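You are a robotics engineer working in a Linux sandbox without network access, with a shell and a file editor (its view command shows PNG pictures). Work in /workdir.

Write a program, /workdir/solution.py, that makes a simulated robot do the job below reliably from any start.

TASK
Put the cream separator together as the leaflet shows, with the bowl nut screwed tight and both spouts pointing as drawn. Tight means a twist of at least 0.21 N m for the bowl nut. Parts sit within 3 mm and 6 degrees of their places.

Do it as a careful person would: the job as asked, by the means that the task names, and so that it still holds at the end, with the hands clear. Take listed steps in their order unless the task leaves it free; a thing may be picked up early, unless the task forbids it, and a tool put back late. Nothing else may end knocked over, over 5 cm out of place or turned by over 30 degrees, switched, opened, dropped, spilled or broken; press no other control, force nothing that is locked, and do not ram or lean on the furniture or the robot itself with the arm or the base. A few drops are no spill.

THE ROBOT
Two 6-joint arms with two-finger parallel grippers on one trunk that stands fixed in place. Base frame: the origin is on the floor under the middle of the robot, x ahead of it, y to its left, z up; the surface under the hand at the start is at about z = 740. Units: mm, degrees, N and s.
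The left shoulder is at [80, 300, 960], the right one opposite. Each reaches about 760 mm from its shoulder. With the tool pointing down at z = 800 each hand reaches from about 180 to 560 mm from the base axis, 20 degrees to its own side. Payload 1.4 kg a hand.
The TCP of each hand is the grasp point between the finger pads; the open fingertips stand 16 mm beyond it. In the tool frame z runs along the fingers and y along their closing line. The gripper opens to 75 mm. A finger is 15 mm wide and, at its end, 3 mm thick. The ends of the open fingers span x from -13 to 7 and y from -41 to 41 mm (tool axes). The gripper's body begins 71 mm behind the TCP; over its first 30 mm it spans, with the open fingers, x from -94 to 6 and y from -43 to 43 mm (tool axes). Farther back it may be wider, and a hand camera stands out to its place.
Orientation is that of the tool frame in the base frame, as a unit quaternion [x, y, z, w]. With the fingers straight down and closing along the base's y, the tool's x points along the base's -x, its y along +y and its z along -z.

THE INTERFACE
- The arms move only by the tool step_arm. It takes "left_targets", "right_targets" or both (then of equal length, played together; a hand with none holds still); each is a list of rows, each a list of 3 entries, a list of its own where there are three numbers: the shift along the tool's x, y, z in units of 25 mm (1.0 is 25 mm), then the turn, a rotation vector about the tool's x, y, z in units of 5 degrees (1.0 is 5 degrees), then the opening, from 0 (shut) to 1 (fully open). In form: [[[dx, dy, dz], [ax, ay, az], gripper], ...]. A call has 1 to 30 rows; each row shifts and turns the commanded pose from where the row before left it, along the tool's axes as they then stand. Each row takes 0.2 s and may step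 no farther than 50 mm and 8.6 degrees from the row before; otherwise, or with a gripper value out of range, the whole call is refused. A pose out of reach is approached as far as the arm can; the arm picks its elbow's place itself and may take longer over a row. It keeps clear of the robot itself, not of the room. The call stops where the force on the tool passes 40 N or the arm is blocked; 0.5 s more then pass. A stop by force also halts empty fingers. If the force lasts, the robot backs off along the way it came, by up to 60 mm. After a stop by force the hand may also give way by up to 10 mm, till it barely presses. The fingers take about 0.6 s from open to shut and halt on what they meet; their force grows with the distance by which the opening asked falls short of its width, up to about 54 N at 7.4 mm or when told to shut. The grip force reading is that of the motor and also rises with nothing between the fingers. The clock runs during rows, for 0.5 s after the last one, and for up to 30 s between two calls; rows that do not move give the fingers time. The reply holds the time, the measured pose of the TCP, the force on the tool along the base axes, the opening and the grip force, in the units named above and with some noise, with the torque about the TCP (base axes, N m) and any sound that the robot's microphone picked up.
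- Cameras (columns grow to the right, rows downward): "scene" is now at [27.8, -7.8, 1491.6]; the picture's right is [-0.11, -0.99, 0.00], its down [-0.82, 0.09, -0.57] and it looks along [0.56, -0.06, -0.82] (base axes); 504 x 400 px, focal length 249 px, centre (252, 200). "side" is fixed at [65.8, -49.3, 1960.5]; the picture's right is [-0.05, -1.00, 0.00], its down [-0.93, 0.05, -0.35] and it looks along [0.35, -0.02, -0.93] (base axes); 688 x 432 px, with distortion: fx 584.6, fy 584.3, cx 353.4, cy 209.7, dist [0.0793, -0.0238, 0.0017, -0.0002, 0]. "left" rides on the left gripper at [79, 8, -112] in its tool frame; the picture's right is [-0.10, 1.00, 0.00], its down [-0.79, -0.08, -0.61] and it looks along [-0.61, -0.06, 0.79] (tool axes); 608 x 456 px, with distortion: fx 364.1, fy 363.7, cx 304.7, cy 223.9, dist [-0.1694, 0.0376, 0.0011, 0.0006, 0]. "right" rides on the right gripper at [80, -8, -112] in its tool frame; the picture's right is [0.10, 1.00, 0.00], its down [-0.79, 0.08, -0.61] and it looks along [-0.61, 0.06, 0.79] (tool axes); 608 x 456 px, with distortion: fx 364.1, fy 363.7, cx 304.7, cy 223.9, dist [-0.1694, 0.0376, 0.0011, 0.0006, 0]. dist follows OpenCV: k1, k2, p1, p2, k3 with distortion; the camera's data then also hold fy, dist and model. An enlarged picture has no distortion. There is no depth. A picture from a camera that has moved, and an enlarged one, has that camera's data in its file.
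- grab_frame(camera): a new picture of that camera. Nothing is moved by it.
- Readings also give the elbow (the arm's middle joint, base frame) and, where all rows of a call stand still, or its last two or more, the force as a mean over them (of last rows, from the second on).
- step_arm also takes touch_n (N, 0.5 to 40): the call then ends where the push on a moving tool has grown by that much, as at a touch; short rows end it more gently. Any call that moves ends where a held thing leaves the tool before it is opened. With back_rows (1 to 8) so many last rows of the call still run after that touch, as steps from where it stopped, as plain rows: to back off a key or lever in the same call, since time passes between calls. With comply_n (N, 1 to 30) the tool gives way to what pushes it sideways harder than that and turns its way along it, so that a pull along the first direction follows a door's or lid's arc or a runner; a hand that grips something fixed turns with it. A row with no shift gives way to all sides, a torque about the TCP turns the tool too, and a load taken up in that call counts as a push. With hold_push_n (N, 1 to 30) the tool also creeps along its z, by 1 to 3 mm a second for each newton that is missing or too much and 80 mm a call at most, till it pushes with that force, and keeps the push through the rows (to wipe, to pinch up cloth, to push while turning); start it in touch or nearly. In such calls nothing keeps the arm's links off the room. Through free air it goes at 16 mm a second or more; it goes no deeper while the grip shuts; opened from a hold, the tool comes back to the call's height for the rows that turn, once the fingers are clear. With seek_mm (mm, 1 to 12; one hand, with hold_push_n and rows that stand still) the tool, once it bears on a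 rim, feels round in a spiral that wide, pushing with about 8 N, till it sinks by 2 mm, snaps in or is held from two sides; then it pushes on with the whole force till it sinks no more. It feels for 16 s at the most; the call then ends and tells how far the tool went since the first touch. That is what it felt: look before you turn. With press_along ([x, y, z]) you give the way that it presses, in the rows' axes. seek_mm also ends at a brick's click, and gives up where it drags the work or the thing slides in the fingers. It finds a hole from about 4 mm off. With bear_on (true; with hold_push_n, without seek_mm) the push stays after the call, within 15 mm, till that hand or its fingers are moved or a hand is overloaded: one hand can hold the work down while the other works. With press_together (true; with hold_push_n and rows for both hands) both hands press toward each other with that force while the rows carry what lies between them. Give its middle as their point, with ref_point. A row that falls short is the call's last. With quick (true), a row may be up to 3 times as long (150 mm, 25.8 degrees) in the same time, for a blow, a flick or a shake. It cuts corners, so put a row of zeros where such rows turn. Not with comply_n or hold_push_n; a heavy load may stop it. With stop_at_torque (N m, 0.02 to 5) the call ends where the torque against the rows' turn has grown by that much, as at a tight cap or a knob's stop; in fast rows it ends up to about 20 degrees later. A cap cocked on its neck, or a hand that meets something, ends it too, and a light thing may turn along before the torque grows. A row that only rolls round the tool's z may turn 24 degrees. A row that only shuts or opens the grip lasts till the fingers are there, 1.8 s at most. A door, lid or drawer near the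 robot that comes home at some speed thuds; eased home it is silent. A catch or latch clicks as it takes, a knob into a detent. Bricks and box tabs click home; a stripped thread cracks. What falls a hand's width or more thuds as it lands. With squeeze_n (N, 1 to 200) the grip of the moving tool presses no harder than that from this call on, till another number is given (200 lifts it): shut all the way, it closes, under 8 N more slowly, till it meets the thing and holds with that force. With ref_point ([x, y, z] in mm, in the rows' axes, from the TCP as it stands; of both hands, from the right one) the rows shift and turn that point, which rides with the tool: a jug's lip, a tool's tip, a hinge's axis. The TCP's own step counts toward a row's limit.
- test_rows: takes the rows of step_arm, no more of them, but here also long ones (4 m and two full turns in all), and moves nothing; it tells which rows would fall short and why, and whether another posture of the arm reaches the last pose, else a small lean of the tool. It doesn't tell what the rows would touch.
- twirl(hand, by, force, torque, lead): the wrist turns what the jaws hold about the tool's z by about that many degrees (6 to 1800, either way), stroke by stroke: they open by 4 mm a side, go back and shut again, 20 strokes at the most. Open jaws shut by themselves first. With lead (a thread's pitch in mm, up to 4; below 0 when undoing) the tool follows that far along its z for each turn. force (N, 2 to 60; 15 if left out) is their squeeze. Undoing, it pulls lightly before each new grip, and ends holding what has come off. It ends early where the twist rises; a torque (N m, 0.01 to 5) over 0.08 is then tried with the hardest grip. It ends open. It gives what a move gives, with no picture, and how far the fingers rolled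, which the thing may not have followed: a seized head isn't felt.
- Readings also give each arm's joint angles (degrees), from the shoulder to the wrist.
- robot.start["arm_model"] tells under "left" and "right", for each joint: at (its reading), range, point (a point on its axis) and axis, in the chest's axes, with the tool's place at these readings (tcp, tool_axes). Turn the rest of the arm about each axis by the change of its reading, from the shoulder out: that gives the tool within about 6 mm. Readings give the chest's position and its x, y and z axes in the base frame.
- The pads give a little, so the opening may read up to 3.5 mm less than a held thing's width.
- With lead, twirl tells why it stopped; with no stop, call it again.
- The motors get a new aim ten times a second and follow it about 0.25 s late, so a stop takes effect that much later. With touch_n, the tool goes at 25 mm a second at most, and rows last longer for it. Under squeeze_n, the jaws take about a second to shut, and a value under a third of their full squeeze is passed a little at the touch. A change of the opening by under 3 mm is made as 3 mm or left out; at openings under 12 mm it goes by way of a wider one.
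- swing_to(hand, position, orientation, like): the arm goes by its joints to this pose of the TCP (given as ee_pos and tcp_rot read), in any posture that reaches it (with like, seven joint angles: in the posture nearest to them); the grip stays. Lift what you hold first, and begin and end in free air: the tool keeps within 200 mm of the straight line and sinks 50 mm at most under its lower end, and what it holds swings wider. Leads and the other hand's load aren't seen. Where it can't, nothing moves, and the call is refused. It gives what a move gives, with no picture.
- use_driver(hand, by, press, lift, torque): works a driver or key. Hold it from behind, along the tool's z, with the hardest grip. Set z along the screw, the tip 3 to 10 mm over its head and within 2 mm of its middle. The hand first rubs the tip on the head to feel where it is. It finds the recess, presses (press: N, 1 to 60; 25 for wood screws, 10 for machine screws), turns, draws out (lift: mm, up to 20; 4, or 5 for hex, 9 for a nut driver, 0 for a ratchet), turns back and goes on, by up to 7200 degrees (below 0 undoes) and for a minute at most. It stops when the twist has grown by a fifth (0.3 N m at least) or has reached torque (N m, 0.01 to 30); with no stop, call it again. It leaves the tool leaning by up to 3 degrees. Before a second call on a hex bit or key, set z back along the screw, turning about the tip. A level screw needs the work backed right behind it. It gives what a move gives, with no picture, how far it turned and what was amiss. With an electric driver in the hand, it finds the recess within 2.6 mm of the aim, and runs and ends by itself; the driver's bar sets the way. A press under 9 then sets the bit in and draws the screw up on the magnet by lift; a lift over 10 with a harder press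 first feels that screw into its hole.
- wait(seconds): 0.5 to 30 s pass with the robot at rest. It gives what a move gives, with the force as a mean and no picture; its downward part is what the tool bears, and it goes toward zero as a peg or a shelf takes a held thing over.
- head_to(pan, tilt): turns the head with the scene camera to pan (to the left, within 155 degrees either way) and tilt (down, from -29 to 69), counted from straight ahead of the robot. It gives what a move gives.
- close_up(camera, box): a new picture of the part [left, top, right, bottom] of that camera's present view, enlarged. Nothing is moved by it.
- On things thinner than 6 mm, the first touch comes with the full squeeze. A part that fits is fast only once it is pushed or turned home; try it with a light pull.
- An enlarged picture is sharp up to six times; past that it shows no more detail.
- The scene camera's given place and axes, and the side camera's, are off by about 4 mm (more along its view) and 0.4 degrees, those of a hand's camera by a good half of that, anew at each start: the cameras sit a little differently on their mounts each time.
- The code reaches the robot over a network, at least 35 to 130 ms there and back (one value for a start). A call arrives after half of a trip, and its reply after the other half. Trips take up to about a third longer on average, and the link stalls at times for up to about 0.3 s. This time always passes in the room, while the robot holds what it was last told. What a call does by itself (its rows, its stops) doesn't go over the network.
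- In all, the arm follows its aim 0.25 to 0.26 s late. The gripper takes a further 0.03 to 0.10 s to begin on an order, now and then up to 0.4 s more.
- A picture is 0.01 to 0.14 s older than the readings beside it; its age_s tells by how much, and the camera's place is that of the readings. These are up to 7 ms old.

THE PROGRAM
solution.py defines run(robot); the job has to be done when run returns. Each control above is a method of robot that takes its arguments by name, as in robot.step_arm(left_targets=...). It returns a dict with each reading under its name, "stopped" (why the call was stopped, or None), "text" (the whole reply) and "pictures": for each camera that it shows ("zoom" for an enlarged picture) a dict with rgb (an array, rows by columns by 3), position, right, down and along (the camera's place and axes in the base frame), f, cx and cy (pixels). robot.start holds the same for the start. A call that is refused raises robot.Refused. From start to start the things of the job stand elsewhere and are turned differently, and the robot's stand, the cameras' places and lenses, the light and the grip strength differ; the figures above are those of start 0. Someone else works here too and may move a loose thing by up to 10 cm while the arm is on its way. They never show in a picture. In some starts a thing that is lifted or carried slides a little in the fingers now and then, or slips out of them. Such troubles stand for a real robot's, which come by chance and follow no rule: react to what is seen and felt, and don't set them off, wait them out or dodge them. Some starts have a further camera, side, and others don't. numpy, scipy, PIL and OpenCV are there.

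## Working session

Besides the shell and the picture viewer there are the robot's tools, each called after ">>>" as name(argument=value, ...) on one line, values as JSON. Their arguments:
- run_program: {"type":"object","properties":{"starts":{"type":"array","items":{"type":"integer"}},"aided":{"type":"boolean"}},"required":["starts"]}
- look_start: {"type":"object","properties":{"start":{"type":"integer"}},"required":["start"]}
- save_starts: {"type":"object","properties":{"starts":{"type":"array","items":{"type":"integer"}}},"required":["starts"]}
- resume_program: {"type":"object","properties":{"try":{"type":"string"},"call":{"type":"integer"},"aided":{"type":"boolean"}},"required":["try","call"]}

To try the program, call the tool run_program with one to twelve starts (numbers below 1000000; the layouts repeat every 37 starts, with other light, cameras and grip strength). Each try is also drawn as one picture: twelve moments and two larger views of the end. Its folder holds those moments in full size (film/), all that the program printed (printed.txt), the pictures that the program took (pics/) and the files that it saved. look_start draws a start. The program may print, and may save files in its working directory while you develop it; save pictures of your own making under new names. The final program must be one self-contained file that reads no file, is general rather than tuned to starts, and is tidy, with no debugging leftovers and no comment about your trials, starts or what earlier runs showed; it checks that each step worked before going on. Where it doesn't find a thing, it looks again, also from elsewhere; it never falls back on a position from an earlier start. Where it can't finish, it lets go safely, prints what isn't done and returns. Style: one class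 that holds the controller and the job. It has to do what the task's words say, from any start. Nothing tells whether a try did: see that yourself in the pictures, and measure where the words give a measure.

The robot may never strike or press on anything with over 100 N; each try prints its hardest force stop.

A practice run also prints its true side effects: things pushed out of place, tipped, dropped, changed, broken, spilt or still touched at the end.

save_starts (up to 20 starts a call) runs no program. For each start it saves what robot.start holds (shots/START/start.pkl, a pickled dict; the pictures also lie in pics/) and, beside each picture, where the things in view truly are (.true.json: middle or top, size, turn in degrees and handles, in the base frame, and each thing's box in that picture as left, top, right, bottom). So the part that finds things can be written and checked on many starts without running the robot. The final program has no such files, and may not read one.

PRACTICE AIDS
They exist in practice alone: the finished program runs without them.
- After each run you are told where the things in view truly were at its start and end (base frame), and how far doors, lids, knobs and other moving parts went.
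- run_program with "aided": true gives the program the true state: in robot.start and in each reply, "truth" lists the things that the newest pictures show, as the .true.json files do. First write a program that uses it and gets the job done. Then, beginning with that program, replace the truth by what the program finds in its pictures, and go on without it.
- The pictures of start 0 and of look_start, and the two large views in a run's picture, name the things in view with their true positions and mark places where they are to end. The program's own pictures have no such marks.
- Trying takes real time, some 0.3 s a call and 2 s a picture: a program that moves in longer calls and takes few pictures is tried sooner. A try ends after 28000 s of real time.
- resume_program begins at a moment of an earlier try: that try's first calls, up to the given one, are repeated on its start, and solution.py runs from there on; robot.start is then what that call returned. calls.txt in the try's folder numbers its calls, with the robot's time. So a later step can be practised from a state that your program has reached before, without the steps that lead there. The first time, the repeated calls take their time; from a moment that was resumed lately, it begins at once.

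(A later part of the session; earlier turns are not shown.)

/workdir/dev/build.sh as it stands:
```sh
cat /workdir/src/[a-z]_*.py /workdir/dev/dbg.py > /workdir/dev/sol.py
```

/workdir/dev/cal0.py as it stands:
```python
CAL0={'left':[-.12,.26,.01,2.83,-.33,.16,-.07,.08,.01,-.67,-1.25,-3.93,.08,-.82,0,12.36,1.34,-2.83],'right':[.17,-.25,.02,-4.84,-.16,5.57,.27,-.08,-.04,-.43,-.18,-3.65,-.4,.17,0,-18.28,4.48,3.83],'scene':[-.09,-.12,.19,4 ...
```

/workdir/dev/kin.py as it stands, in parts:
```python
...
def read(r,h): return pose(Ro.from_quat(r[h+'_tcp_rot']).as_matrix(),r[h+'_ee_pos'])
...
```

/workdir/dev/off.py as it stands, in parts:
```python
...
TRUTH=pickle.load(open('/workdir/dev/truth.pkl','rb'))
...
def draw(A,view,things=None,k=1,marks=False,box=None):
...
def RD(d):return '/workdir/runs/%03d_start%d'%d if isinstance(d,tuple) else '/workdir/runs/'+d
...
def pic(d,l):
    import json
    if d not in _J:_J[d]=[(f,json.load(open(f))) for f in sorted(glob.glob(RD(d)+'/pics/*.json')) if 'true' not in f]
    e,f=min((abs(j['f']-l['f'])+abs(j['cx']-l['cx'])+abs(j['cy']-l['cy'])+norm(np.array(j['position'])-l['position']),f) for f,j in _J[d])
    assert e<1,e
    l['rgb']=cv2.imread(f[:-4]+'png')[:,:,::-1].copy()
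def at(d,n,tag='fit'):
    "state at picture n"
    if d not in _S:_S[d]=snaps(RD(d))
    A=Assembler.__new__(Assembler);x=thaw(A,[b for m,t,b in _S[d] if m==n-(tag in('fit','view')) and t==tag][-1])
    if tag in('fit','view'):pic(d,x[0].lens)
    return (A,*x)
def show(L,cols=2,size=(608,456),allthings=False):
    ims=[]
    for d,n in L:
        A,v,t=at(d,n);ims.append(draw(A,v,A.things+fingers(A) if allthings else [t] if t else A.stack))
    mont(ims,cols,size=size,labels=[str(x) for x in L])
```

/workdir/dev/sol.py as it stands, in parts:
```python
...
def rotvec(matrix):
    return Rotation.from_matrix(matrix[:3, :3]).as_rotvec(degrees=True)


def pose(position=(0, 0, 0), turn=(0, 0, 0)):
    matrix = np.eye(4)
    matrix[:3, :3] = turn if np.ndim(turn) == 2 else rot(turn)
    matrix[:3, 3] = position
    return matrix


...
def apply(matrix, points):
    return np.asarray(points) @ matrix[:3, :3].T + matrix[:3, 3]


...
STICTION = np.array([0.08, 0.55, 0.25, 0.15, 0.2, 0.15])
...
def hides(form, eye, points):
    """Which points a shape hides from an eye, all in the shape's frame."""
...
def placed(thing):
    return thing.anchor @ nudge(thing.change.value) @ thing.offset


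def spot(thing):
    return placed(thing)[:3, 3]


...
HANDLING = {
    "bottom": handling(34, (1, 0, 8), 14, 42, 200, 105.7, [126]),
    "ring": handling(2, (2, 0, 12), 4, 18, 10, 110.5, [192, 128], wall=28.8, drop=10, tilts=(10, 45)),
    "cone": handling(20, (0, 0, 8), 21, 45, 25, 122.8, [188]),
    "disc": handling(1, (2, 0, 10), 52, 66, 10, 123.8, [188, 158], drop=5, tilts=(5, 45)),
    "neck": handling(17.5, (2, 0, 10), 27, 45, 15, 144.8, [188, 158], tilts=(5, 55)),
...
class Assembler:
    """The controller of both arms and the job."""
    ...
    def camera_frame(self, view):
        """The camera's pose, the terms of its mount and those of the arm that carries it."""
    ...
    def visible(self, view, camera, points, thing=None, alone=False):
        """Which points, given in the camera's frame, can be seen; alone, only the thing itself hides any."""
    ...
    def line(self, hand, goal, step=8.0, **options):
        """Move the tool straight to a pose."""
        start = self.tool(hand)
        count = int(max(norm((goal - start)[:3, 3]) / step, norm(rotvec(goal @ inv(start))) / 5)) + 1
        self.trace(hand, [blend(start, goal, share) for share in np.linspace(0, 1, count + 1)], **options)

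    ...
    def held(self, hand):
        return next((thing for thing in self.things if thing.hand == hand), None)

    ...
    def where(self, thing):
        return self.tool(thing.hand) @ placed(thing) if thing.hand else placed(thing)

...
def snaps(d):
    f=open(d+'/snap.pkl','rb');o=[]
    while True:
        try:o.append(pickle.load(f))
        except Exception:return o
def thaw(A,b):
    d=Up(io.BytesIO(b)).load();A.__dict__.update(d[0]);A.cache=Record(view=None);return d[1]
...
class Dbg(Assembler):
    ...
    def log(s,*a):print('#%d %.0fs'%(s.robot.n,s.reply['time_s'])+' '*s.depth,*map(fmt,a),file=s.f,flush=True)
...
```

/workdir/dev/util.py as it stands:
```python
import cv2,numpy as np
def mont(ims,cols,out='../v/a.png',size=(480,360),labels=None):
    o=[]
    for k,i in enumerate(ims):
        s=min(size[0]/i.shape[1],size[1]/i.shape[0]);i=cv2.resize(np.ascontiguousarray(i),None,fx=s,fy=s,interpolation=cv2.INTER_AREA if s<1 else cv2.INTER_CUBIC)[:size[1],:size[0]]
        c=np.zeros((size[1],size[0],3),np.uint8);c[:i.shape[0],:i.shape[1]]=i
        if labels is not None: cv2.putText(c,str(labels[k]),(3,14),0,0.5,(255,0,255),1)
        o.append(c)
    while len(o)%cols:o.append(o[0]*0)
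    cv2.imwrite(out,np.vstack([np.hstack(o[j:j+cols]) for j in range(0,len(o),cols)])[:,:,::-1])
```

```bash
cd /workdir/runs; for s in 0 2 6 8 12; do echo == $s; sed -n '/install nut/,/!! sweep/p' 019_start$s/log.txt | sed 's/  */ /g' > /tmp/n.txt; grep 'plan' /tmp/n.txt; grep measure_fitted /tmp/n.txt | awk '{printf "%s ",$NF=="]"?$(NF-1):$NF}'; echo; grep 'sweep.*0.01 ->' /tmp/n.txt | awk '{printf "%s/%s ",$8,$NF}'; echo; tail -6 /tmp/n.txt | cut -c1-110; grep -A1 -m1 '!! sweep' 019_start$s/log.txt | tail -1; done; cat 019_start1/printed.txt | cut -c1-300 | tail
```

```text
== 0
#451 583s plan nut -> r t30 s0 h20 turn40 c1.0
0. -1.1] -1.6] -2.3] -3.2] -4. -4.8] -5.7] -6.5] -7.4] -8.3] -9.1] -9.7] -10.4] -11. 
0.08/o31.3 0.09/o31.3 0.05/o31.0 0.05/o30.6 0.05/o31.0 0.06/o31.3 0.03/o31.3 0.05/o31.0 0.05/o30.6 0.08/o31.0 0.06/o31.3 0.07/o31.3 0.06/o31.0 0.07/o30.6 0.12/o30.2 
#603 831s stack pic604 [ 0.8 -1.5 -0.2] agree 0.64
#604 831s like nut pic605 0.45 agree 0.87 [-0.7 -0. -0. -0.1 0.2 2. ]
#604 831s measure_fitted right nut -> [ -0.1 0.2 -11. ]
#606 833s settle 2 [ 0.6 -0.2 1.2] [-0.2 -0. -0. ]
#608 836s work_fingers right 0 14 -> 30.60
#609 839s !! sweep RuntimeError('stopped in row 13 (right hand): the held thing left the tool; the commanded p
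#609 839s    sweep right -49.90 0.01 -> EXC F[ 1.2 -0.4  0.2] T[-0.01, -0.03, 0.01] o10.4
== 2
#528 722s plan nut -> l t35 s0 h-30 turn30 c2.4
-0.2] -1. -1.6] -2.8] -3.2] -4.3] -5.1] -6. -6.7] -7.5] -8.3] -8. -8.8] -9.6] -10.2] -10.3] 
0.04/o30.5 0.06/o31.0 0.03/o31.2 0.03/o31.3 0.04/o31.3 0.04/o30.6 0.03/o30.7 0.03/o31.1 0.05/o31.3 0.05/o31.3 0.03/o31.0 0.01/o32.8 0.05/o30.5 0.05/o30.8 0.08/o31.2 0.07/o32.8 
#700 1004s stack pic701 [-0.4 0.1 -0.6] agree 0.48
#701 1004s like nut pic702 0.68 agree 0.88 [-0.8 -0.3 -0. -0.5 0.3 -1.3]
#701 1004s measure_fitted left nut -> [ -0.5 0.3 -10.3]
#706 1009s settle 5 [ 0.5 -0.4 -1.3] [-0. 0.3 -0. ]
#708 1012s work_fingers left 0 14 -> 31.60
#709 1018s !! sweep RuntimeError('stopped in row 21 (left hand): the held thing left the tool; the commanded p
#709 1018s    sweep left -101.70 0.01 -> EXC F[ 1.3 -1.3  1.6] T[-0.01, 0.02, -0.04] o0.0
== 6
#539 697s plan nut -> l t40 s0 h0 turn0 c3.3 cr
-0.9] -1.5] -2.2] -3. -3.7] -4.5] -5.3] -6. -7.1] -7.6] -8.5] -9.1] -10. -10.7] -11.6] -11.6] -11.4] -11.6] 
0.05/o30.4 0.02/o31.4 0.03/o30.4 0.03/o31.4 0.04/o31.4 0.02/o30.7 0.04/o31.0 -0.02/o31.4 0.04/o30.4 0.02/o31.0 0.02/o31.4 0.06/o30.4 0.08/o31.4 0.07/o31.4 0.12/o30.4 0.13/o31.4 0.11/o31.4 0.14/o31.4 
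#738 1016s stack pic739 [-0.1 0.2 0.4] agree 0.84
#739 1016s like nut pic740 0.63 agree 0.89 [-0.3 0.2 -0. -0.2 0.3 0.4]
#739 1016s measure_fitted left nut -> [ -0.2 0.3 -11.6]
#740 1017s settle 1 [ 0.2 0.1 -0.1] [-0.3 -0.7 0.1]
#742 1019s work_fingers left 0 14 -> 30.70
#743 1023s !! sweep RuntimeError('stopped in row 17 (left hand): the held thing left the tool; the commanded p
#743 1023s    sweep left -105.02 0.01 -> EXC F[ 0.3 -2.1  1.7] T[-0.04, 0.0, 0.01] o18.8
== 8
#522 643s plan nut -> r t30 s0 h20 turn30 c0.8
-0.9] -0.8] -1.5] -2.4] -3. -3.8] -4.7] -5.1] -6.2] -7. -7.6] -8.7] -9.2] -10.1] -10.9] 
0.08/o30.5 0.04/o31.4 0.07/o31.1 0.07/o30.5 0.05/o31.4 0.04/o31.1 0.06/o30.8 0.06/o31.4 0.05/o30.8 0.06/o31.1 0.05/o31.4 0.03/o30.8 0.09/o31.4 0.02/o31.1 0.04/o30.5 
#686 897s stack pic687 [-0.1 -0. -0.1] agree 0.59
#687 897s like nut pic688 0.43 agree 0.89 [-0.3 -0.2 0. -0.1 -0.1 0.1]
#687 897s measure_fitted right nut -> [ -0.1 -0.1 -10.9]
#689 899s settle 2 [ 0.2 -0.1 1.5] [ 0.3 -0.3 -0.3]
#691 902s work_fingers right 0 14 -> 31.40
#692 906s !! sweep RuntimeError('stopped in row 16 (right hand): the held thing left the tool; the commanded p
#692 906s    sweep right -46.74 0.01 -> EXC F[-2.2 -2.5  0.1] T[0.0, -0.09, -0.03] o11.2
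== 12
#479 640s plan nut -> r t40 s0 h-10 turn70 c2.7
-0.2] -1. -1.8] -2.8] -3.4] -4.8] -5.4] -6.1] -7. -8.2] -8.2] -9.1] -9.9] -10.8] 
0.03/o30.4 0.08/o30.8 0.08/o30.4 0.05/o30.4 0.07/o30.8 0.11/o30.4 0.05/o30.8 0.05/o30.8 0.08/o30.8 0.07/o30.8 0.09/o30.8 0.05/o30.8 0.06/o30.8 0.13/o30.8 
#624 884s stack pic625 [ 0.1 -0.6 -0.1] agree 0.73
#625 884s like nut pic626 0.47 agree 0.88 [-0.3 -0. 0. 0.1 0.1 1.2]
#625 884s measure_fitted right nut -> [ 0.1 0.1 -10.8]
#626 885s settle 1 [0.1 0.3 0.2] [0.6 0.1 0. ]
#628 888s work_fingers right 0 14 -> 31.10
#629 891s !! sweep RuntimeError('stopped in row 15 (right hand): the held thing left the tool; the commanded p
#629 891s    sweep right -50.98 0.01 -> EXC F[ 1.9  1.3 -0.1] T[0.04, -0.03, -0.01] o13.6
fitted 18
```

View /workdir/runs/019_start1/film.png

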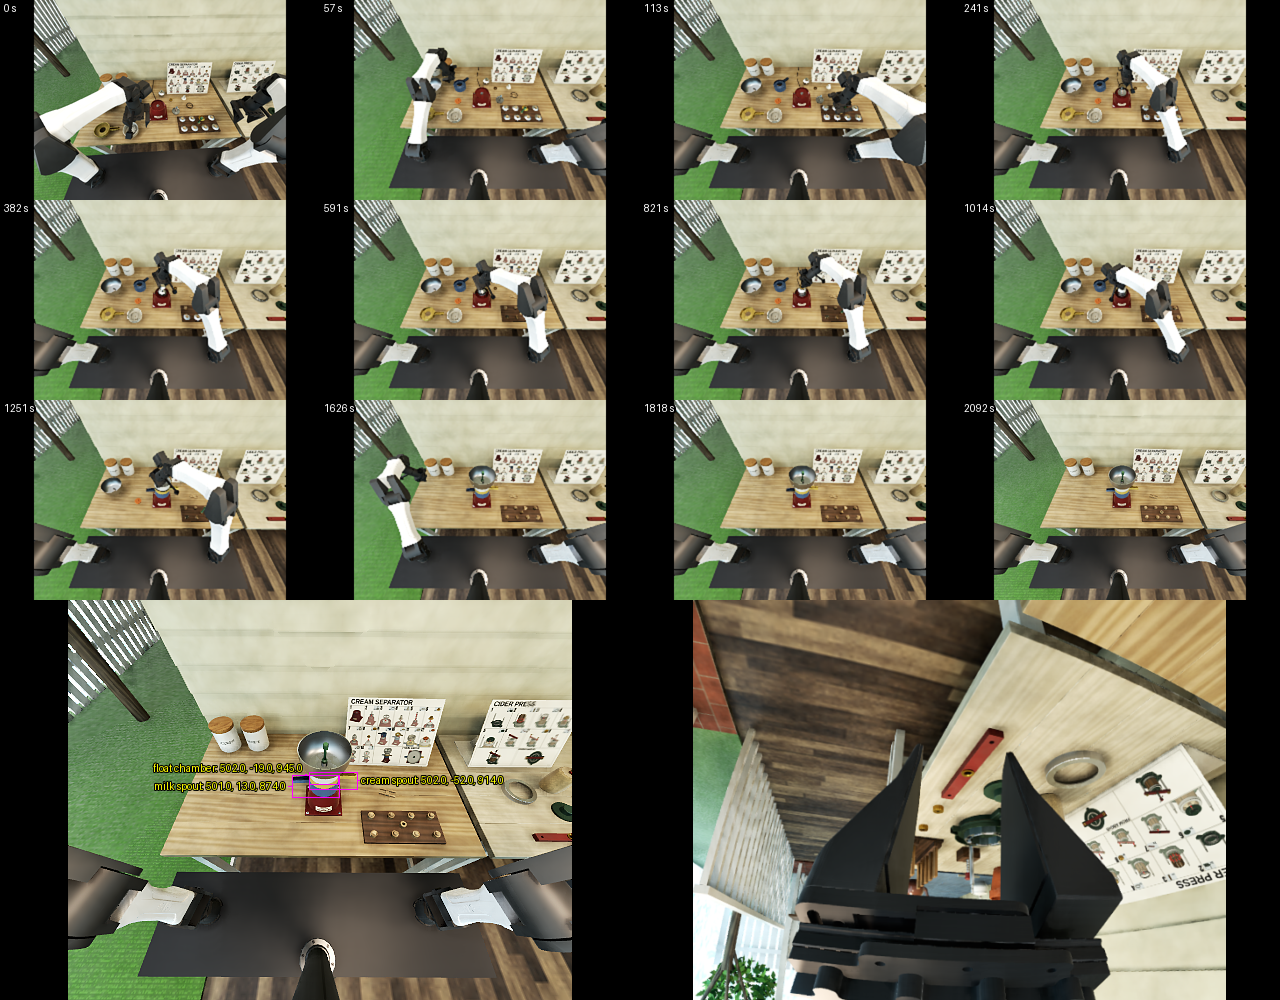

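```bash
cd /workdir/dev; python - <<'EOF'
from off import *
A,v,t=at((19,6),740);print(A.reply.keys());print(A.reply['text'][:300]);print([x['name'] for x in v.lens['truth']]);print(v.lens['truth'][-1])
for s in(6,1):
  for m,tg,b in snaps(RD((19,s))):
    if tg=='view':
        v=thaw(A,b)[0]
        for x in v.lens['truth'] or []:
            if x['name'] not in [y['name'] for y in TRUTH[0]] and m>690:print(s,m,x['name'],x['centre'],x['yaw'],x['foot_top_z'])
EOF
```

```text
dict_keys(['stopped', 'text', 'time_s', 'left_ee_pos', 'left_tcp_rot', 'left_ft_force', 'left_ft_torque', 'left_opening', 'left_grip_force', 'left_joint angles', 'left_elbow', 'right_ee_pos', 'right_tcp_rot', 'right_ft_force', 'right_ft_torque', 'right_opening', 'right_grip_force', 'right_joint angles', 'right_elbow', "left joints allow a turn about the tool's z of", 'chest position', 'chest axes', 'head pan, tilt', 'truth', 'pictures'])
time_s: 1015.9
left_ee_pos: [450.8, 40.7, 928.9]
left_tcp_rot: [-0.255, 0.914, 0.13, 0.287]
left_ft_force: [-2.7, 4.0, -0.9]
left_ft_torque: [-0.01, 0.01, -0.02]
left_opening: 48.2
left_grip_force: 0.1
left_joint angles: [41.5, 43.4, 0.0, 58.1, 72.2, 126.3, 70.7]
left_elbow: [211.1, 167.0, 1152.1]
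r
['bowl bottom', 'rubber ring', 'distributor cone', 'cone disc', 'cone disc', 'cone disc', 'cone disc', 'cone disc', 'cone disc', 'cone disc', 'necked disc', 'bowl hood', 'milk spout', 'cream spout', 'float chamber', 'float']
{'name': 'float', 'centre': [404.0, 339.0, 753.0], 'size': [58.0, 58.0, 26.0], 'yaw': -155.0, 'tilt': 0, 'foot_top_z': [740.0, 766.0]}
```

```bash
cd /workdir/dev; cat > slides.py <<'EOF'
from off import *
import sys
A=Assembler.__new__(Assembler)
for d in sorted(glob.glob('/workdir/runs/%03d_*'%int(sys.argv[1]))):
    last=None;o=[]
    for m,tg,b in snaps(d):
        if tg=='fit':
            v,t=thaw(A,b)
            if t is None:continue
            if not t.hand:last=None;continue
            P=placed(t);p=np.array(HANDLING[t.kind].point);X=inv(t.offset)[:3,3]
            if last is None:last=pose(p)@t.offset
            e=apply(P,X)-apply(last,X);r=rotvec(P@inv(last));last=P
            if norm(e)>3 or norm(r)>4:o.append('%s#%d %s %s'%(t.kind,m+1,e.round(1),r.round()))
    print(d[-8:],*o,sep='\n   ')
EOF
python slides.py 19; cd ../runs; sed -n '/install milk/,/search/p' 019_start1/log.txt | sed 's/  */ /g' | grep -v 'let_go\|accept\|pick [a-z]* [lr]\|put ' | cut -c1-110 > /tmp/n.txt; wc -l /tmp/n.txt; grep 'plan\|fitted\|lower ->' /tmp/n.txt
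```

```text
9_start0
   cone#135 [ 1.5  0.1 -3.7] [ 0. -0. -0.]
   hood#431 [ 0.9  0.1 -2.9] [ 0. -0.  0.]
   nut#622 [-0.7  0.1 11.2] [ 2. -9. -1.]
9_start1
   ring#139 [-2.9 -0.2  0.8] [-1.  0.  0.]
   disc#221 [-0.6 -0.2 -0.1] [ 2. 22. -2.]
   disc#333 [-2.8 -0.2  2.2] [ 1. -0. -0.]
   disc#377 [-4.2 -0.2  4.9] [-0. 10.  1.]
   disc#443 [ 7.2 -0.1 15.5] [ 0.  0. -0.]
   disc#450 [-10.2   0.4 -12.3] [ 2. 27. -2.]
   float#1002 [-2.3 -0.   2. ] [-0.  0.  0.]
   tank#1042 [-4.7 -0.2  5.8] [ 0. -0. -0.]
_start10
   bottom#74 [ 8.3  0.  10.8] [ 0.  0. -0.]
   ring#150 [-1.  -0.4  2.7] [ 0. -4. -0.]
   ring#152 [-3.2 -0.1  4.6] [ 1. -6. -0.]
   ring#164 [  2.5   0.1 -11.6] [ 0. -6. -0.]
_start12
   disc#180 [-4.4 -0.1  3. ] [-0.  0.  0.]
   disc#285 [-3.3 -0.1  4.4] [ 0.  0. -0.]
   disc#300 [-0.1  0.  -0.6] [  1. -11.  -1.]
9_start2
   disc#229 [-1.3  0.1  2.1] [-0.  5.  0.]
   disc#369 [-2.5  0.2  2.4] [ 1.  8. -0.]
   disc#446 [-3.9 -0.2  5.4] [-1. 11.  1.]
   hood#510 [-6.5  0.3  8.1] [ 0.  1. -0.]
   nut#547 [-2.9  0.1  2.7] [ 0.  0. -0.]
   nut#723 [1.2 0.2 1.5] [ 1. -5. -0.]
   nut#725 [-0.  -0.   1.1] [ 1. -4. -0.]
   nut#739 [ 1.3 -0.   3.9] [-0. -1.  0.]
9_start4
9_start6
   disc#193 [-2.8 -0.   1.8] [ 0.  0. -0.]
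   disc#226 [-3.9 -0.3  4.9] [ 0. -0. -0.]
   disc#261 [-2.9  0.1  3.6] [-0. -0.  0.]
   disc#294 [-2.3  0.   2.9] [ 1.  6. -0.]
   disc#376 [-1.8  0.1  4.2] [ 0.  0. -0.]
   neck#448 [-1.7  0.   2.9] [ 0.  0. -0.]
   neck#478 [-0.1 -0.   0.3] [-0.  8.  0.]
   nut#763 [2.4 0.  4.5] [ 0. -7. -0.]
9_start8
   nut#706 [0.2 0.1 0.7] [ 0. -5. -0.]
   nut#799 [ 2.2 -0.1 -2.2] [-0. -9.  0.]
259 /tmp/n.txt
#821 1063s plan milk -> l t40 s1 h-20 turn27 c10.4
#835 1085s plan milk -> l t40 s-1 h-60 turn26 c10.5
#878 1128s lower -> True
#883 1132s measure_fitted left milk -> [ 0.3 1. -0.2]
#883 1132s plan milk -> r t45 s1 h-10 turn100 c4.1
#887 1146s measure_fitted right milk -> [ 0.6 0.6 -0.2]
#914 1174s lower -> True
#919 1177s measure_fitted right milk -> [ 0.7 0.1 -0.1]
#919 1177s plan cream -> l t35 s1 h0 turn-3 c1.3
#948 1214s lower -> True
#953 1218s measure_fitted left cream -> [0.7 0.2 0.6]
#953 1218s plan chamber -> r t35 s1 h70 turn-20 c0.8
#980 1258s lower -> True
#985 1261s measure_fitted right chamber -> [0.7 0.5 2.7]
#985 1261s plan float -> l t40 s0 h-10 turn-30 c1.6
#1022 1304s lower -> True
#1027 1308s measure_fitted left float -> [ 0.5 -0.1 1. ]
#1027 1308s plan tank -> l t45 s1 h20 turn-30 c1.8
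#1051 1344s lower -> False
#1072 1365s lower -> False
#1086 1381s lower -> False
#1091 1385s measure_fitted left tank -> [-0.8 -1.7 1.7]
#1091 1385s plan plug -> r t45 s0 h20 turn10 c2.6
#1122 1430s lower -> False
#1154 1460s lower -> False
#1168 1477s lower -> False
#1173 1480s measure_fitted right plug -> [0.4 0.3 3.5]
#1173 1480s plan plug -> r t50 s0 h50 turn-20 c2.7
#1176 1482s measure_fitted right plug -> [0.8 0.3 4.9]
#1205 1514s lower -> False
#1225 1535s lower -> False
```

```bash
cd /workdir/dev; python - <<'EOF'
from off import *
show([((19,6),226),((19,2),510),((19,1),443),((19,1),221),((19,10),74),((19,2),446)],3,(456,342))
EOF
cd ../runs; grep -B7 -A6 'pic226 ' 019_start6/log.txt | sed 's/  */ /g';  grep -B5 -A6 'pic510 ' 019_start2/log.txt | sed 's/  */ /g'
```

```text
#213 337s like disc pic214 0.72 agree 0.87 [-0. -0. 0. 0.5 0.1 -0.1]
#217 341s settle 3 [-0.1 0.7 -1.7] [0.2 0.2 0.1]
#219 343s settle 1 [ 0.1 -0.3 0.7] [-0.2 -0.1 -0. ]
#221 346s work_fingers left 0 10 -> 50.50
#223 348s like disc pic224 0.56 agree 0.86 [-0.2 0.6 0.2 0.6 0.1 -0.2]
#223 348s put disc l t45 s0 h-100 turn60 c3.7
#224 352s align disc [449.2 27.2 928. ]
#225 352s like disc pic226 0.68 agree 0.91 [ 0.2 -0. -0.2 0.6 -0.3 -1.1]
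#226 352s stack pic227 [-1. -1.2 -0.2] agree 0.74
#227 354s settle 0 [ 0.2 -0.3 0.9] [ 0.1 0.1 -0.1]
#228 354s like disc pic229 0.64 agree 0.89 [ 0.2 0.1 -0.2 0.7 -0.3 -1.1]
#229 354s stack pic230 [ 1.1 1.9 -0.2] agree 0.72
#235 359s settle 6 [-0.1 -0.2 -1. ] [ 0.1 -0.1 -0.1]
#236 361s align disc [449.2 27.2 898. ]
#499 688s pick hood l t65 s0 h-40 turn10 c6.4
#501 692s like hood pic502 0.36 agree 0.81 [-0. 0. -0. 2. -1.9 -0.2]
#504 696s settle 2 [ 0.6 0.6 -0.8] [0.3 0.2 0.2]
#505 697s settle 0 [-0. -0.2 0.9] [-0.2 -0.3 -0.1]
#507 700s work_fingers left 0 30 -> 34.20
#509 701s like hood pic510 0.43 agree 0.75 [ 0. 0.8 -0. -0.5 0.3 0.6]
#509 701s put hood l t65 s0 h-40 turn10 c6.4
#510 706s align hood [502.6 77.4 930. ]
#511 706s like hood pic512 0.47 agree 0.80 [-0. 1.2 0.2 -0.5 0.1 0.9]
#512 706s stack pic513 [ 0.1 1. -0.8] agree 0.65
#516 710s settle 3 [ 0.1 -0.2 -0.2] [-0. 0.1 -0.2]
#517 712s align hood [502.6 77.4 878. ]
```

View /workdir/v/a.png

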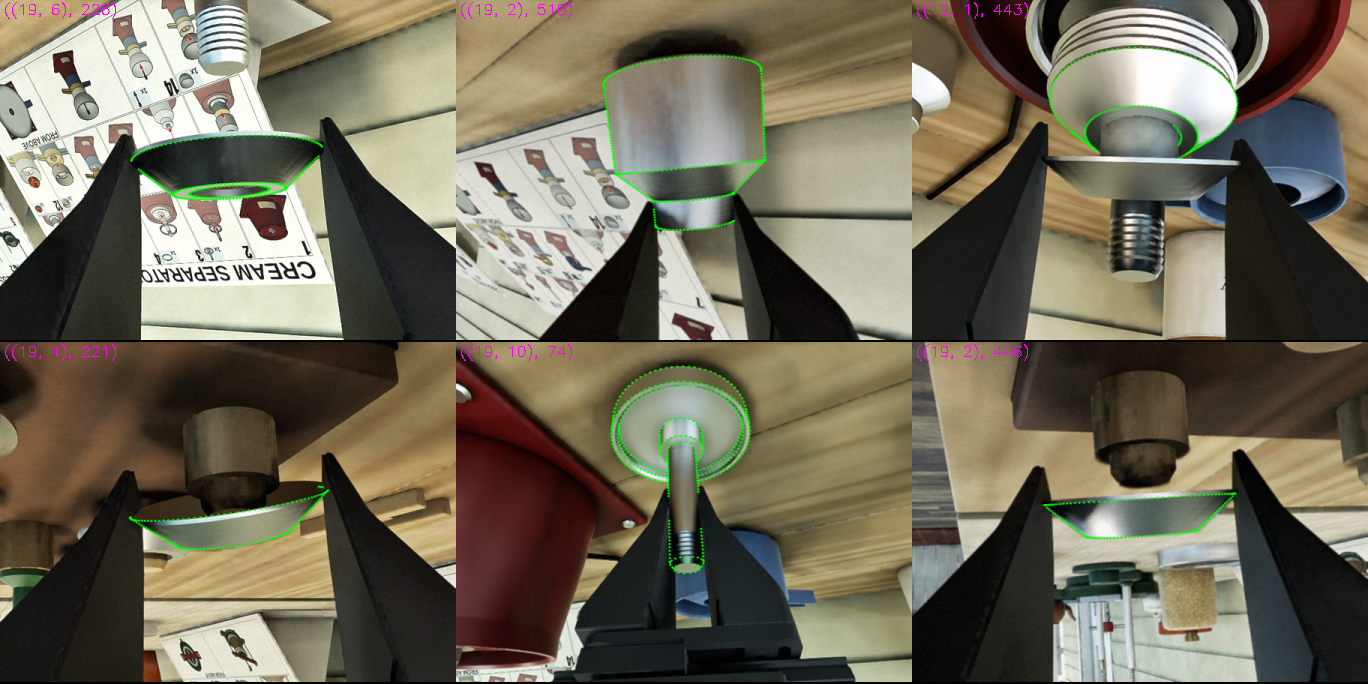

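```bash
cd /workdir/runs; grep -c '!!' 018_start*/log.txt; head -8 018_start1/log.txt | cut -c1-100; for s in 1 2 4 6 8 10 12; do grep -B2 'held back' 019_start$s/log.txt | grep -v '^--' | sed 's/  */ /g; s/RuntimeError.*//' | cut -c1-70 | paste - - - | sed "s/^/$s /"; done
```

```text
018_start0/log.txt:1
018_start1/log.txt:10
018_start3/log.txt:2
#60 135s missing [] [494.1 -14.7 740. ] 0.09
#60 135s install bottom
#60 135s  plan bottom -> r t25 s0 h20 turn40 c0.4
#60 135s  pick bottom r t25 s0 h20 turn40 c0.4
#62 145s     like bottom pic63 0.50 agree 0.86 [-0.   0.   0.   0.6  0.4 -0.2]
#66 149s     settle 3 [-0.3 -0.8  0. ] [ 0.1 -0.  -0.1]
#68 152s     settle 1 [ 0.2 -0.7 -0.1] [-0.1 -0.2 -0.1]
#70 154s   work_fingers right 0 200 -> 13.00
1 #103 192s settle 3 [ 0.9 -0.6 1.7] [-0. -0.5 -0.2]	#108 196s settle 4 [-4.1 0. -4.4] [0.1 1.2 0.3]	#108 196s !! pick 
1 #115 208s settle 2 [-0. 0.2 -0.3] [ 0.3 -0.1 -0.2]	#122 214s settle 6 [ 0.1 0.8 -2.9] [ 0.3 -0.1 -0.1]	#122 214s !! pick 
1 #443 593s stack pic444 [ 0. -0.7 -0.7] agree 0.54	#446 597s settle 2 [-1.7 -0.9 -9.3] [-0.5 0.7 -0.5]	#446 597s !! align 
1 #628 795s stack pic629 [ 0.5 -0.6 -0.5] agree 0.64	#633 800s settle 4 [0.4 0.3 4.4] [ 0.1 -0.2 -0.1]	#633 800s !! align 
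1 #826 1077s settle 1 [0. 0.8 0.2] [0.1 0.2 0.3]	#833 1083s settle 6 [-3.3 0.3 -2.9] [ 0.2 0.7 -0.1]	#833 1083s !! pick 
1 #866 1117s stack pic867 [-0.3 -0.4 -0.4] agree 0.71	#868 1119s settle 2 [ 1.2 -0.9 8.4] [-0.4 -0.6 -0. ]	#868 1119s !! align 
2 #97 191s settle 2 [0.7 0.1 1.4] [ 0. -0.1 0.2]	#100 195s settle 2 [ 1.4 -1.1 8.2] [-0.6 -0.8 -0.2]	#100 195s !! pick 
2 #140 240s settle 1 [-0.2 -0.6 1.1] [-0. -0.1 0.2]	#145 244s settle 4 [-2.5 2.9 -2.5] [ 0.8 0.7 -0.1]	#145 244s !! pick 
2 #725 1037s stack pic726 [-0.8 -0.4 -0.1] agree 0.36	#735 1046s settle 9 [-1.6 0. -0.9] [0.2 0.6 0.1]	#735 1046s !! align 
4 #95 191s settle 1 [-1.1 0.4 -0.2] [-0. 0.3 0.3]	#100 196s settle 4 [ 2.2 0.6 -4.6] [ 0.1 -0.7 -0.6]	#100 196s !! pick 
6 #71 161s stack pic72 [ 1. -1.3 -0.4] agree 0.63	#74 165s settle 2 [1. 0.5 7.3] [ 0.6 -0.7 -0.4]	#74 165s !! align 
6 #170 288s settle 2 [-0.3 -0.3 0.7] [ 0.2 0.1 -0.1]	#175 293s settle 4 [ 0.5 -0.8 3.8] [-0.4 -0.2 -0. ]	#175 293s !! pick 
6 #511 672s stack pic512 [ 0.1 -0.2 0.1] agree 0.37	#518 679s settle 6 [ 0.3 -0.9 1. ] [-0.1 -0.2 0.2]	#518 679s !! align 
8 #105 188s settle 3 [-0.6 0.7 -0.1] [0. 0.2 0. ]	#112 194s settle 6 [-0.9 1. -2.7] [0.4 0. 0.1]	#112 194s !! pick 
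10 #125 225s settle 1 [0.5 0.8 0.4] [ 0. -0. 0.2]	#132 232s settle 6 [-1.7 0.8 -2.1] [ 0.3 0.3 -0. ]	#132 232s !! pick 
12 #65 148s settle 2 [-1.2 -0.1 1.3] [0.2 0.3 0.2]	#68 151s settle 2 [ 1.7 -0.8 7.8] [-0.1 -0.8 -0.1]	#68 151s !! pick 
12 #292 432s stack pic293 [0.6 0.1 0.8] agree 0.62	#296 436s settle 4 [ 0.5 -0.6 4.2] [-0.2 -0.3 -0.2]	#296 436s !! align 
```

```bash
cd /workdir/dev; sed -n '/!! put/,/!! align/p' ../runs/019_start10/log.txt | sed 's/  */ /g' | cut -c1-100 | grep 'like\|plan\|work' | head -20; python - <<'EOF'
from off import *
import re
n=[int(x) for x in re.findall(r'like ring pic(\d+)',open(RD((19,10))+'/log.txt').read())];print(n)
show([((19,10),n[2]),((19,10),n[4]),((19,10),n[5]),((19,4),274),((19,1),1228),((19,1),1092)],3,(456,342))
EOF
```

```text
#108 202s work_fingers left 18 -> 18.10
#120 211s plan ring -> l t45 s1 h-50 turn-10 c7.1
#123 223s like ring pic124 0.21 agree 0.23 [ 0. 0. -0. 0.8 0.1 -0. ]
#133 233s work_fingers left 18 -> 18.10
#134 234s plan ring -> l t45 s-1 h-70 turn60 c7.4
#136 239s like ring pic137 0.24 agree 0.27 [ 0. -0. 0. -0.3 -0.4 -0.1]
#137 240s work_fingers left 18 -> 18.10
#138 242s plan ring -> r t25 s1 h70 turn-20 c5.0
#142 257s like ring pic143 0.38 agree 0.41 [ 0. 0. 0. 0.2 -0. 0. ]
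#147 263s work_fingers right 0 10 -> 7.00
#149 265s like ring pic150 0.22 agree 0.32 [ 0.5 0.8 -0. 0.5 -0.4 -0.3]
#151 269s like ring pic152 0.27 agree 0.45 [ 0.6 -1. -0.4 -0.2 -0.1 0.1]
#163 278s like ring pic164 0.31 agree 0.46 [ 0.2 -0.9 -0.2 -0.3 0.1 0.5]
[94, 107, 124, 137, 143, 150, 152, 164]
```

View /workdir/v/a.png

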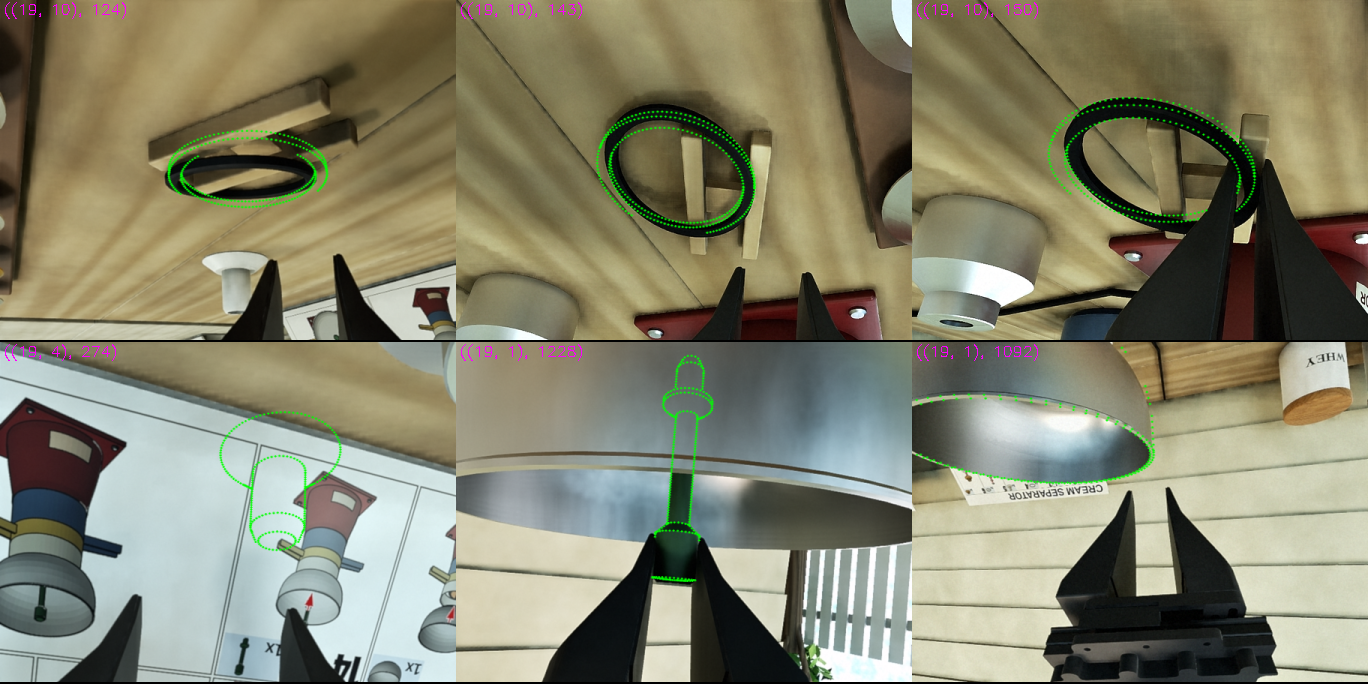

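```bash
cd /workdir/dev; python - <<'EOF'
from off import *
import matplotlib
EOF
python - <<'EOF'
from off import *
A=Assembler.__new__(Assembler)
im=np.full((900,1500,3),255,np.uint8)
for r,s in enumerate((12,1,8)):
    D=[]
    for m,tg,b in snaps(RD((19,s))):
        if tg=='view':
            v=thaw(A,b)[0];a=A.arms[v.camera]
            if v.camera=='right':D.append((m,a.command-a.angles,a.play,A.held('right') is not None))
    for j in range(6):
        x0,y0=j%3*500,r*300+j//3*150+75;cv2.line(im,(x0,y0),(x0+490,y0),(0,0,0));k=[100,50,100,100,100,100][j]
        for q in(-.5,.5):cv2.line(im,(x0,int(y0+k*q)),(x0+490,int(y0+k*q)),(200,200,200))
        for i,(m,e,p,h) in enumerate(D):
            u=p[j]/STICTION[j];cv2.circle(im,(x0+int(i*490/len(D)),int(y0-k*e[j])),2+h,(0,0,255) if u>.8 else (255,0,0) if u<-.8 else (0,160,0),1 if h else -1)
cv2.imwrite('../v/a.png',im)
A,v,t=at((19,1),1228);print([(x.kind,spot(x)) for x in A.things[-4:]],A.where(t)[:3,3])
EOF
```

```text
[('chamber', array([493.91, -15.17, 924.  ])), ('float', array([493.91, -15.17, 933.3 ])), ('tank', array([493.91, -15.17, 960.  ])), ('plug', array([64.28,  0.58, 58.92]))] [495.45 -14.38 992.  ]Traceback (most recent call last):
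  File "<stdin>", line 2, in <module>
ModuleNotFoundError: No module named 'matplotlib'
```

View /workdir/v/a.png

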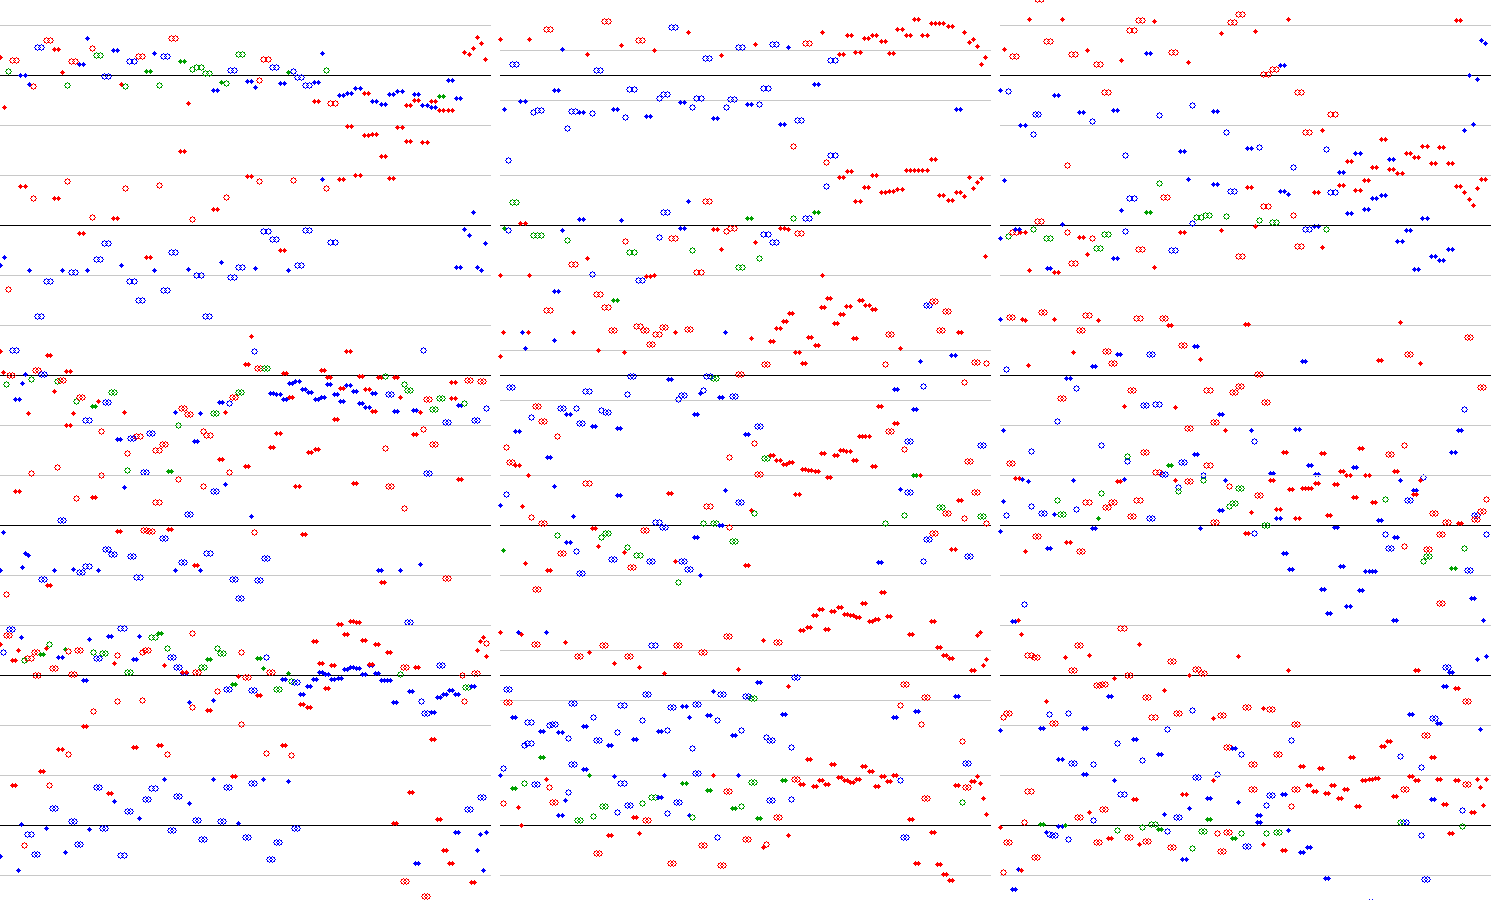

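```bash
cd /workdir/dev; python - <<'EOF'
from off import *
A,v,t=at((19,1),1228);C=A.camera_frame(v)[0];tank=A.things[-2]
print(C[:3,3],t.hand,tank.hand,t is A.things[-1])
P=apply(A.where(t),[(-6,0,10),(-6,0,30),(-6,0,60)]);back=inv(placed(tank));print(hides(tank.form,apply(back,C[:3,3]),apply(back,P)),A.visible(v,C,apply(inv(C),P),t))
EOF
cd ../runs; sed -n '/install chamber/,/plan plug.*t50/p' 019_start1/log.txt | sed 's/  */ /g' | grep ' at \|like\|stack' | cut -c1-110 | awk 'NR<40||NR>70' | head -60
```

```text
[ 376.17  -91.3  1085.34] right None True
[False False False] [ True  True  True]
#957 1234s like chamber pic958 0.57 agree 0.82 [-0. 0. -0. 0. -0.1 -0.1]
#968 1244s like chamber pic969 0.49 agree 0.79 [ 0. 0.1 0.1 0. 0.6 -0.2]
#970 1249s like chamber pic971 0.38 agree 0.70 [ 0. 0.1 0.1 0.1 0.6 -0.1]
#971 1249s stack pic972 [-0.8 0.3 -0.1] agree 0.43
#979 1257s at [ 0.6 0.4 184.4] lean [-0.1 -0.1] F[1.8 2.4 0.1] T[-0.02, 0.04, 0.04] o3.2
#984 1261s stack pic985 [1.3 0.4 1.2] agree 0.14
#985 1261s like chamber pic986 0.45 agree 0.66 [-0.1 0. -0. 0.7 0.5 1.7]
#988 1273s like float pic989 0.60 agree 0.95 [-0. 0. -0. 1.1 -0. 0.1]
#1001 1286s like float pic1002 0.55 agree 0.92 [-0. 0.3 0. 0.7 -0. -1. ]
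#1003 1290s like float pic1004 0.57 agree 0.94 [ 0. 0.4 -0. 0.7 -0. -1. ]
#1004 1290s stack pic1005 [-0.6 0.1 -0.9] agree 0.67
#1012 1296s like float pic1013 0.51 agree 0.88 [ 0. 0.3 -0. 0.7 -0. -1.3]
#1013 1296s stack pic1014 [-0.2 0.4 -0.3] agree 0.60
#1020 1303s at [ 1.8 -0.7 195.2] lean [-0.4 0.2] F[ 2.5 -1.3 0.6] T[0.02, 0.01, 0.07] o12.6
#1021 1304s at [ 2.4 -1.4 193.5] lean [-0.5 0.3] F[1. 0.1 1.3] T[0.0, 0.03, -0.02] o12.6
#1026 1308s stack pic1027 [ 0. -0.5 0.3] agree 0.53
#1027 1308s like float pic1028 0.62 agree 0.93 [ 0.5 0.7 -0. 0.5 -0.1 1. ]
#1029 1314s like tank pic1030 0.47 agree 0.66 [-0. -0. 0. 0.3 1.2 0. ]
#1039 1324s like tank pic1040 0.43 agree 0.69 [ 0.7 -0.5 -0.3 0.7 -0.7 0.2]
#1041 1330s like tank pic1042 0.44 agree 0.73 [ 0.1 -0.1 -0.1 -0.2 -0.2 -0.1]
#1042 1330s stack pic1043 [-0.6 -1.5 0.2] agree 0.26
#1045 1334s at [ 4.4 -2.5 228.2] lean [-1.1 0.6] F[ 2.4 -1.8 1.7] T[0.04, 0.12, -0.08] o3.6
#1046 1334s at [ 4.7 -3.1 228.1] lean [-1.4 0.9] F[ 1.9 -1.3 2. ] T[0.06, 0.24, -0.07] o3.6
#1047 1336s at [ 5.9 -3.6 228.4] lean [-1.9 1.4] F[0.2 0.3 1.2] T[0.02, 0.21, -0.09] o3.6
#1048 1338s at [ 5.7 -3.8 222.6] lean [-1.9 1.6] F[ 1.5 -1.4 0.5] T[0.08, 0.07, 0.03] o3.6
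#1049 1341s at [ 3.9 -1.6 223.4] lean [-2.1 1.7] F[ 3.1 -1.2 -0.8] T[0.11, -0.07, 0.03] o3.6
#1050 1343s at [ 3.8 -0.7 225.4] lean [-2.6 1.9] F[ 2.7 -1.5 -0.3] T[0.1, -0.08, 0.05] o3.6
#1053 1345s like tank pic1054 0.47 agree 0.76 [ 0.3 -0.1 -0.4 -0. -0.4 0.2]
#1054 1345s stack pic1055 [ 0.7 1.2 -0.1] agree 0.54
#1066 1355s at [ 3.3 -2.1 227.6] lean [-1. 0.7] F[ 1.7 -1.5 0.5] T[0.04, 0.15, -0.11] o3.6
#1067 1356s at [ 3.8 -2.5 227.9] lean [-1.3 0.9] F[ 1.4 -0.4 1.5] T[0.01, 0.2, -0.09] o3.6
#1068 1358s at [ 7.1 -2.8 221.9] lean [-1.4 1.2] F[ 3. -2.6 -1.8] T[0.13, 0.0, 0.08] o3.6
#1069 1360s at [ 6.2 -1. 222.9] lean [-1.5 1.4] F[ 0. -0.2 -2.2] T[0.07, -0.06, 0.05] o3.6
#1070 1362s at [ 4.5 0. 225.4] lean [-2.1 1.9] F[-0.9 -0.1 -2.5] T[0.1, -0.08, 0.05] o3.6
#1071 1365s at [ 0.8 3.1 229.3] lean [-2.1 1.7] F[ 2.3 -0.5 -1.4] T[0.09, 0.05, 0.0] o3.6
#1074 1366s like tank pic1075 0.47 agree 0.72 [ 0.2 -0. -0.4 -0. -0.3 0.2]
#1075 1366s stack pic1076 [-0.9 0.2 -1.4] agree 0.64
#1080 1371s at [ 1.3 -3.3 226.2] lean [-0.9 0.8] F[ 3.2 -1.6 1.4] T[0.13, 0.11, -0.04] o3.6
#1081 1372s at [ 1.6 -3.3 226. ] lean [-1. 0.9] F[ 2.1 -1.5 2.8] T[0.09, 0.19, -0.08] o3.6
#1165 1471s at [ 2.8 2.9 235.2] lean [-1.7 -1. ] F[-0.9 -0.3 -0.3] T[-0.01, 0.05, 0.0] o16.9
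#1166 1474s at [ 4.6 2.7 235.3] lean [-2. -1.2] F[ 0.6 -0.4 2.3] T[-0.15, 0.14, -0.04] o16.9
#1167 1476s at [ 5.8 4.9 235.2] lean [-2.5 -1.4] F[-0.6 0.3 2.4] T[-0.05, 0.11, 0.04] o16.9
#1172 1480s stack pic1173 [ 0.2 -0.8 -0.7] agree 0.59
#1173 1480s like plug pic1174 0.51 agree 0.79 [-0.7 0.3 0. 0.4 0.3 0.5]
```

```bash
cd /workdir/dev; python - <<'EOF'
from off import *
A,v,t=at((19,1),1174);B,w,_=at((19,1),1030);C,u,_=at((19,1),985);D,x,_=at((19,1),1043)
mont([v.lens['rgb'],draw(A,v,A.things[-2:]),draw(C,u,C.stack),draw(D,x,D.stack)],2,size=(608,456))
EOF
```

```text
(no output)
```

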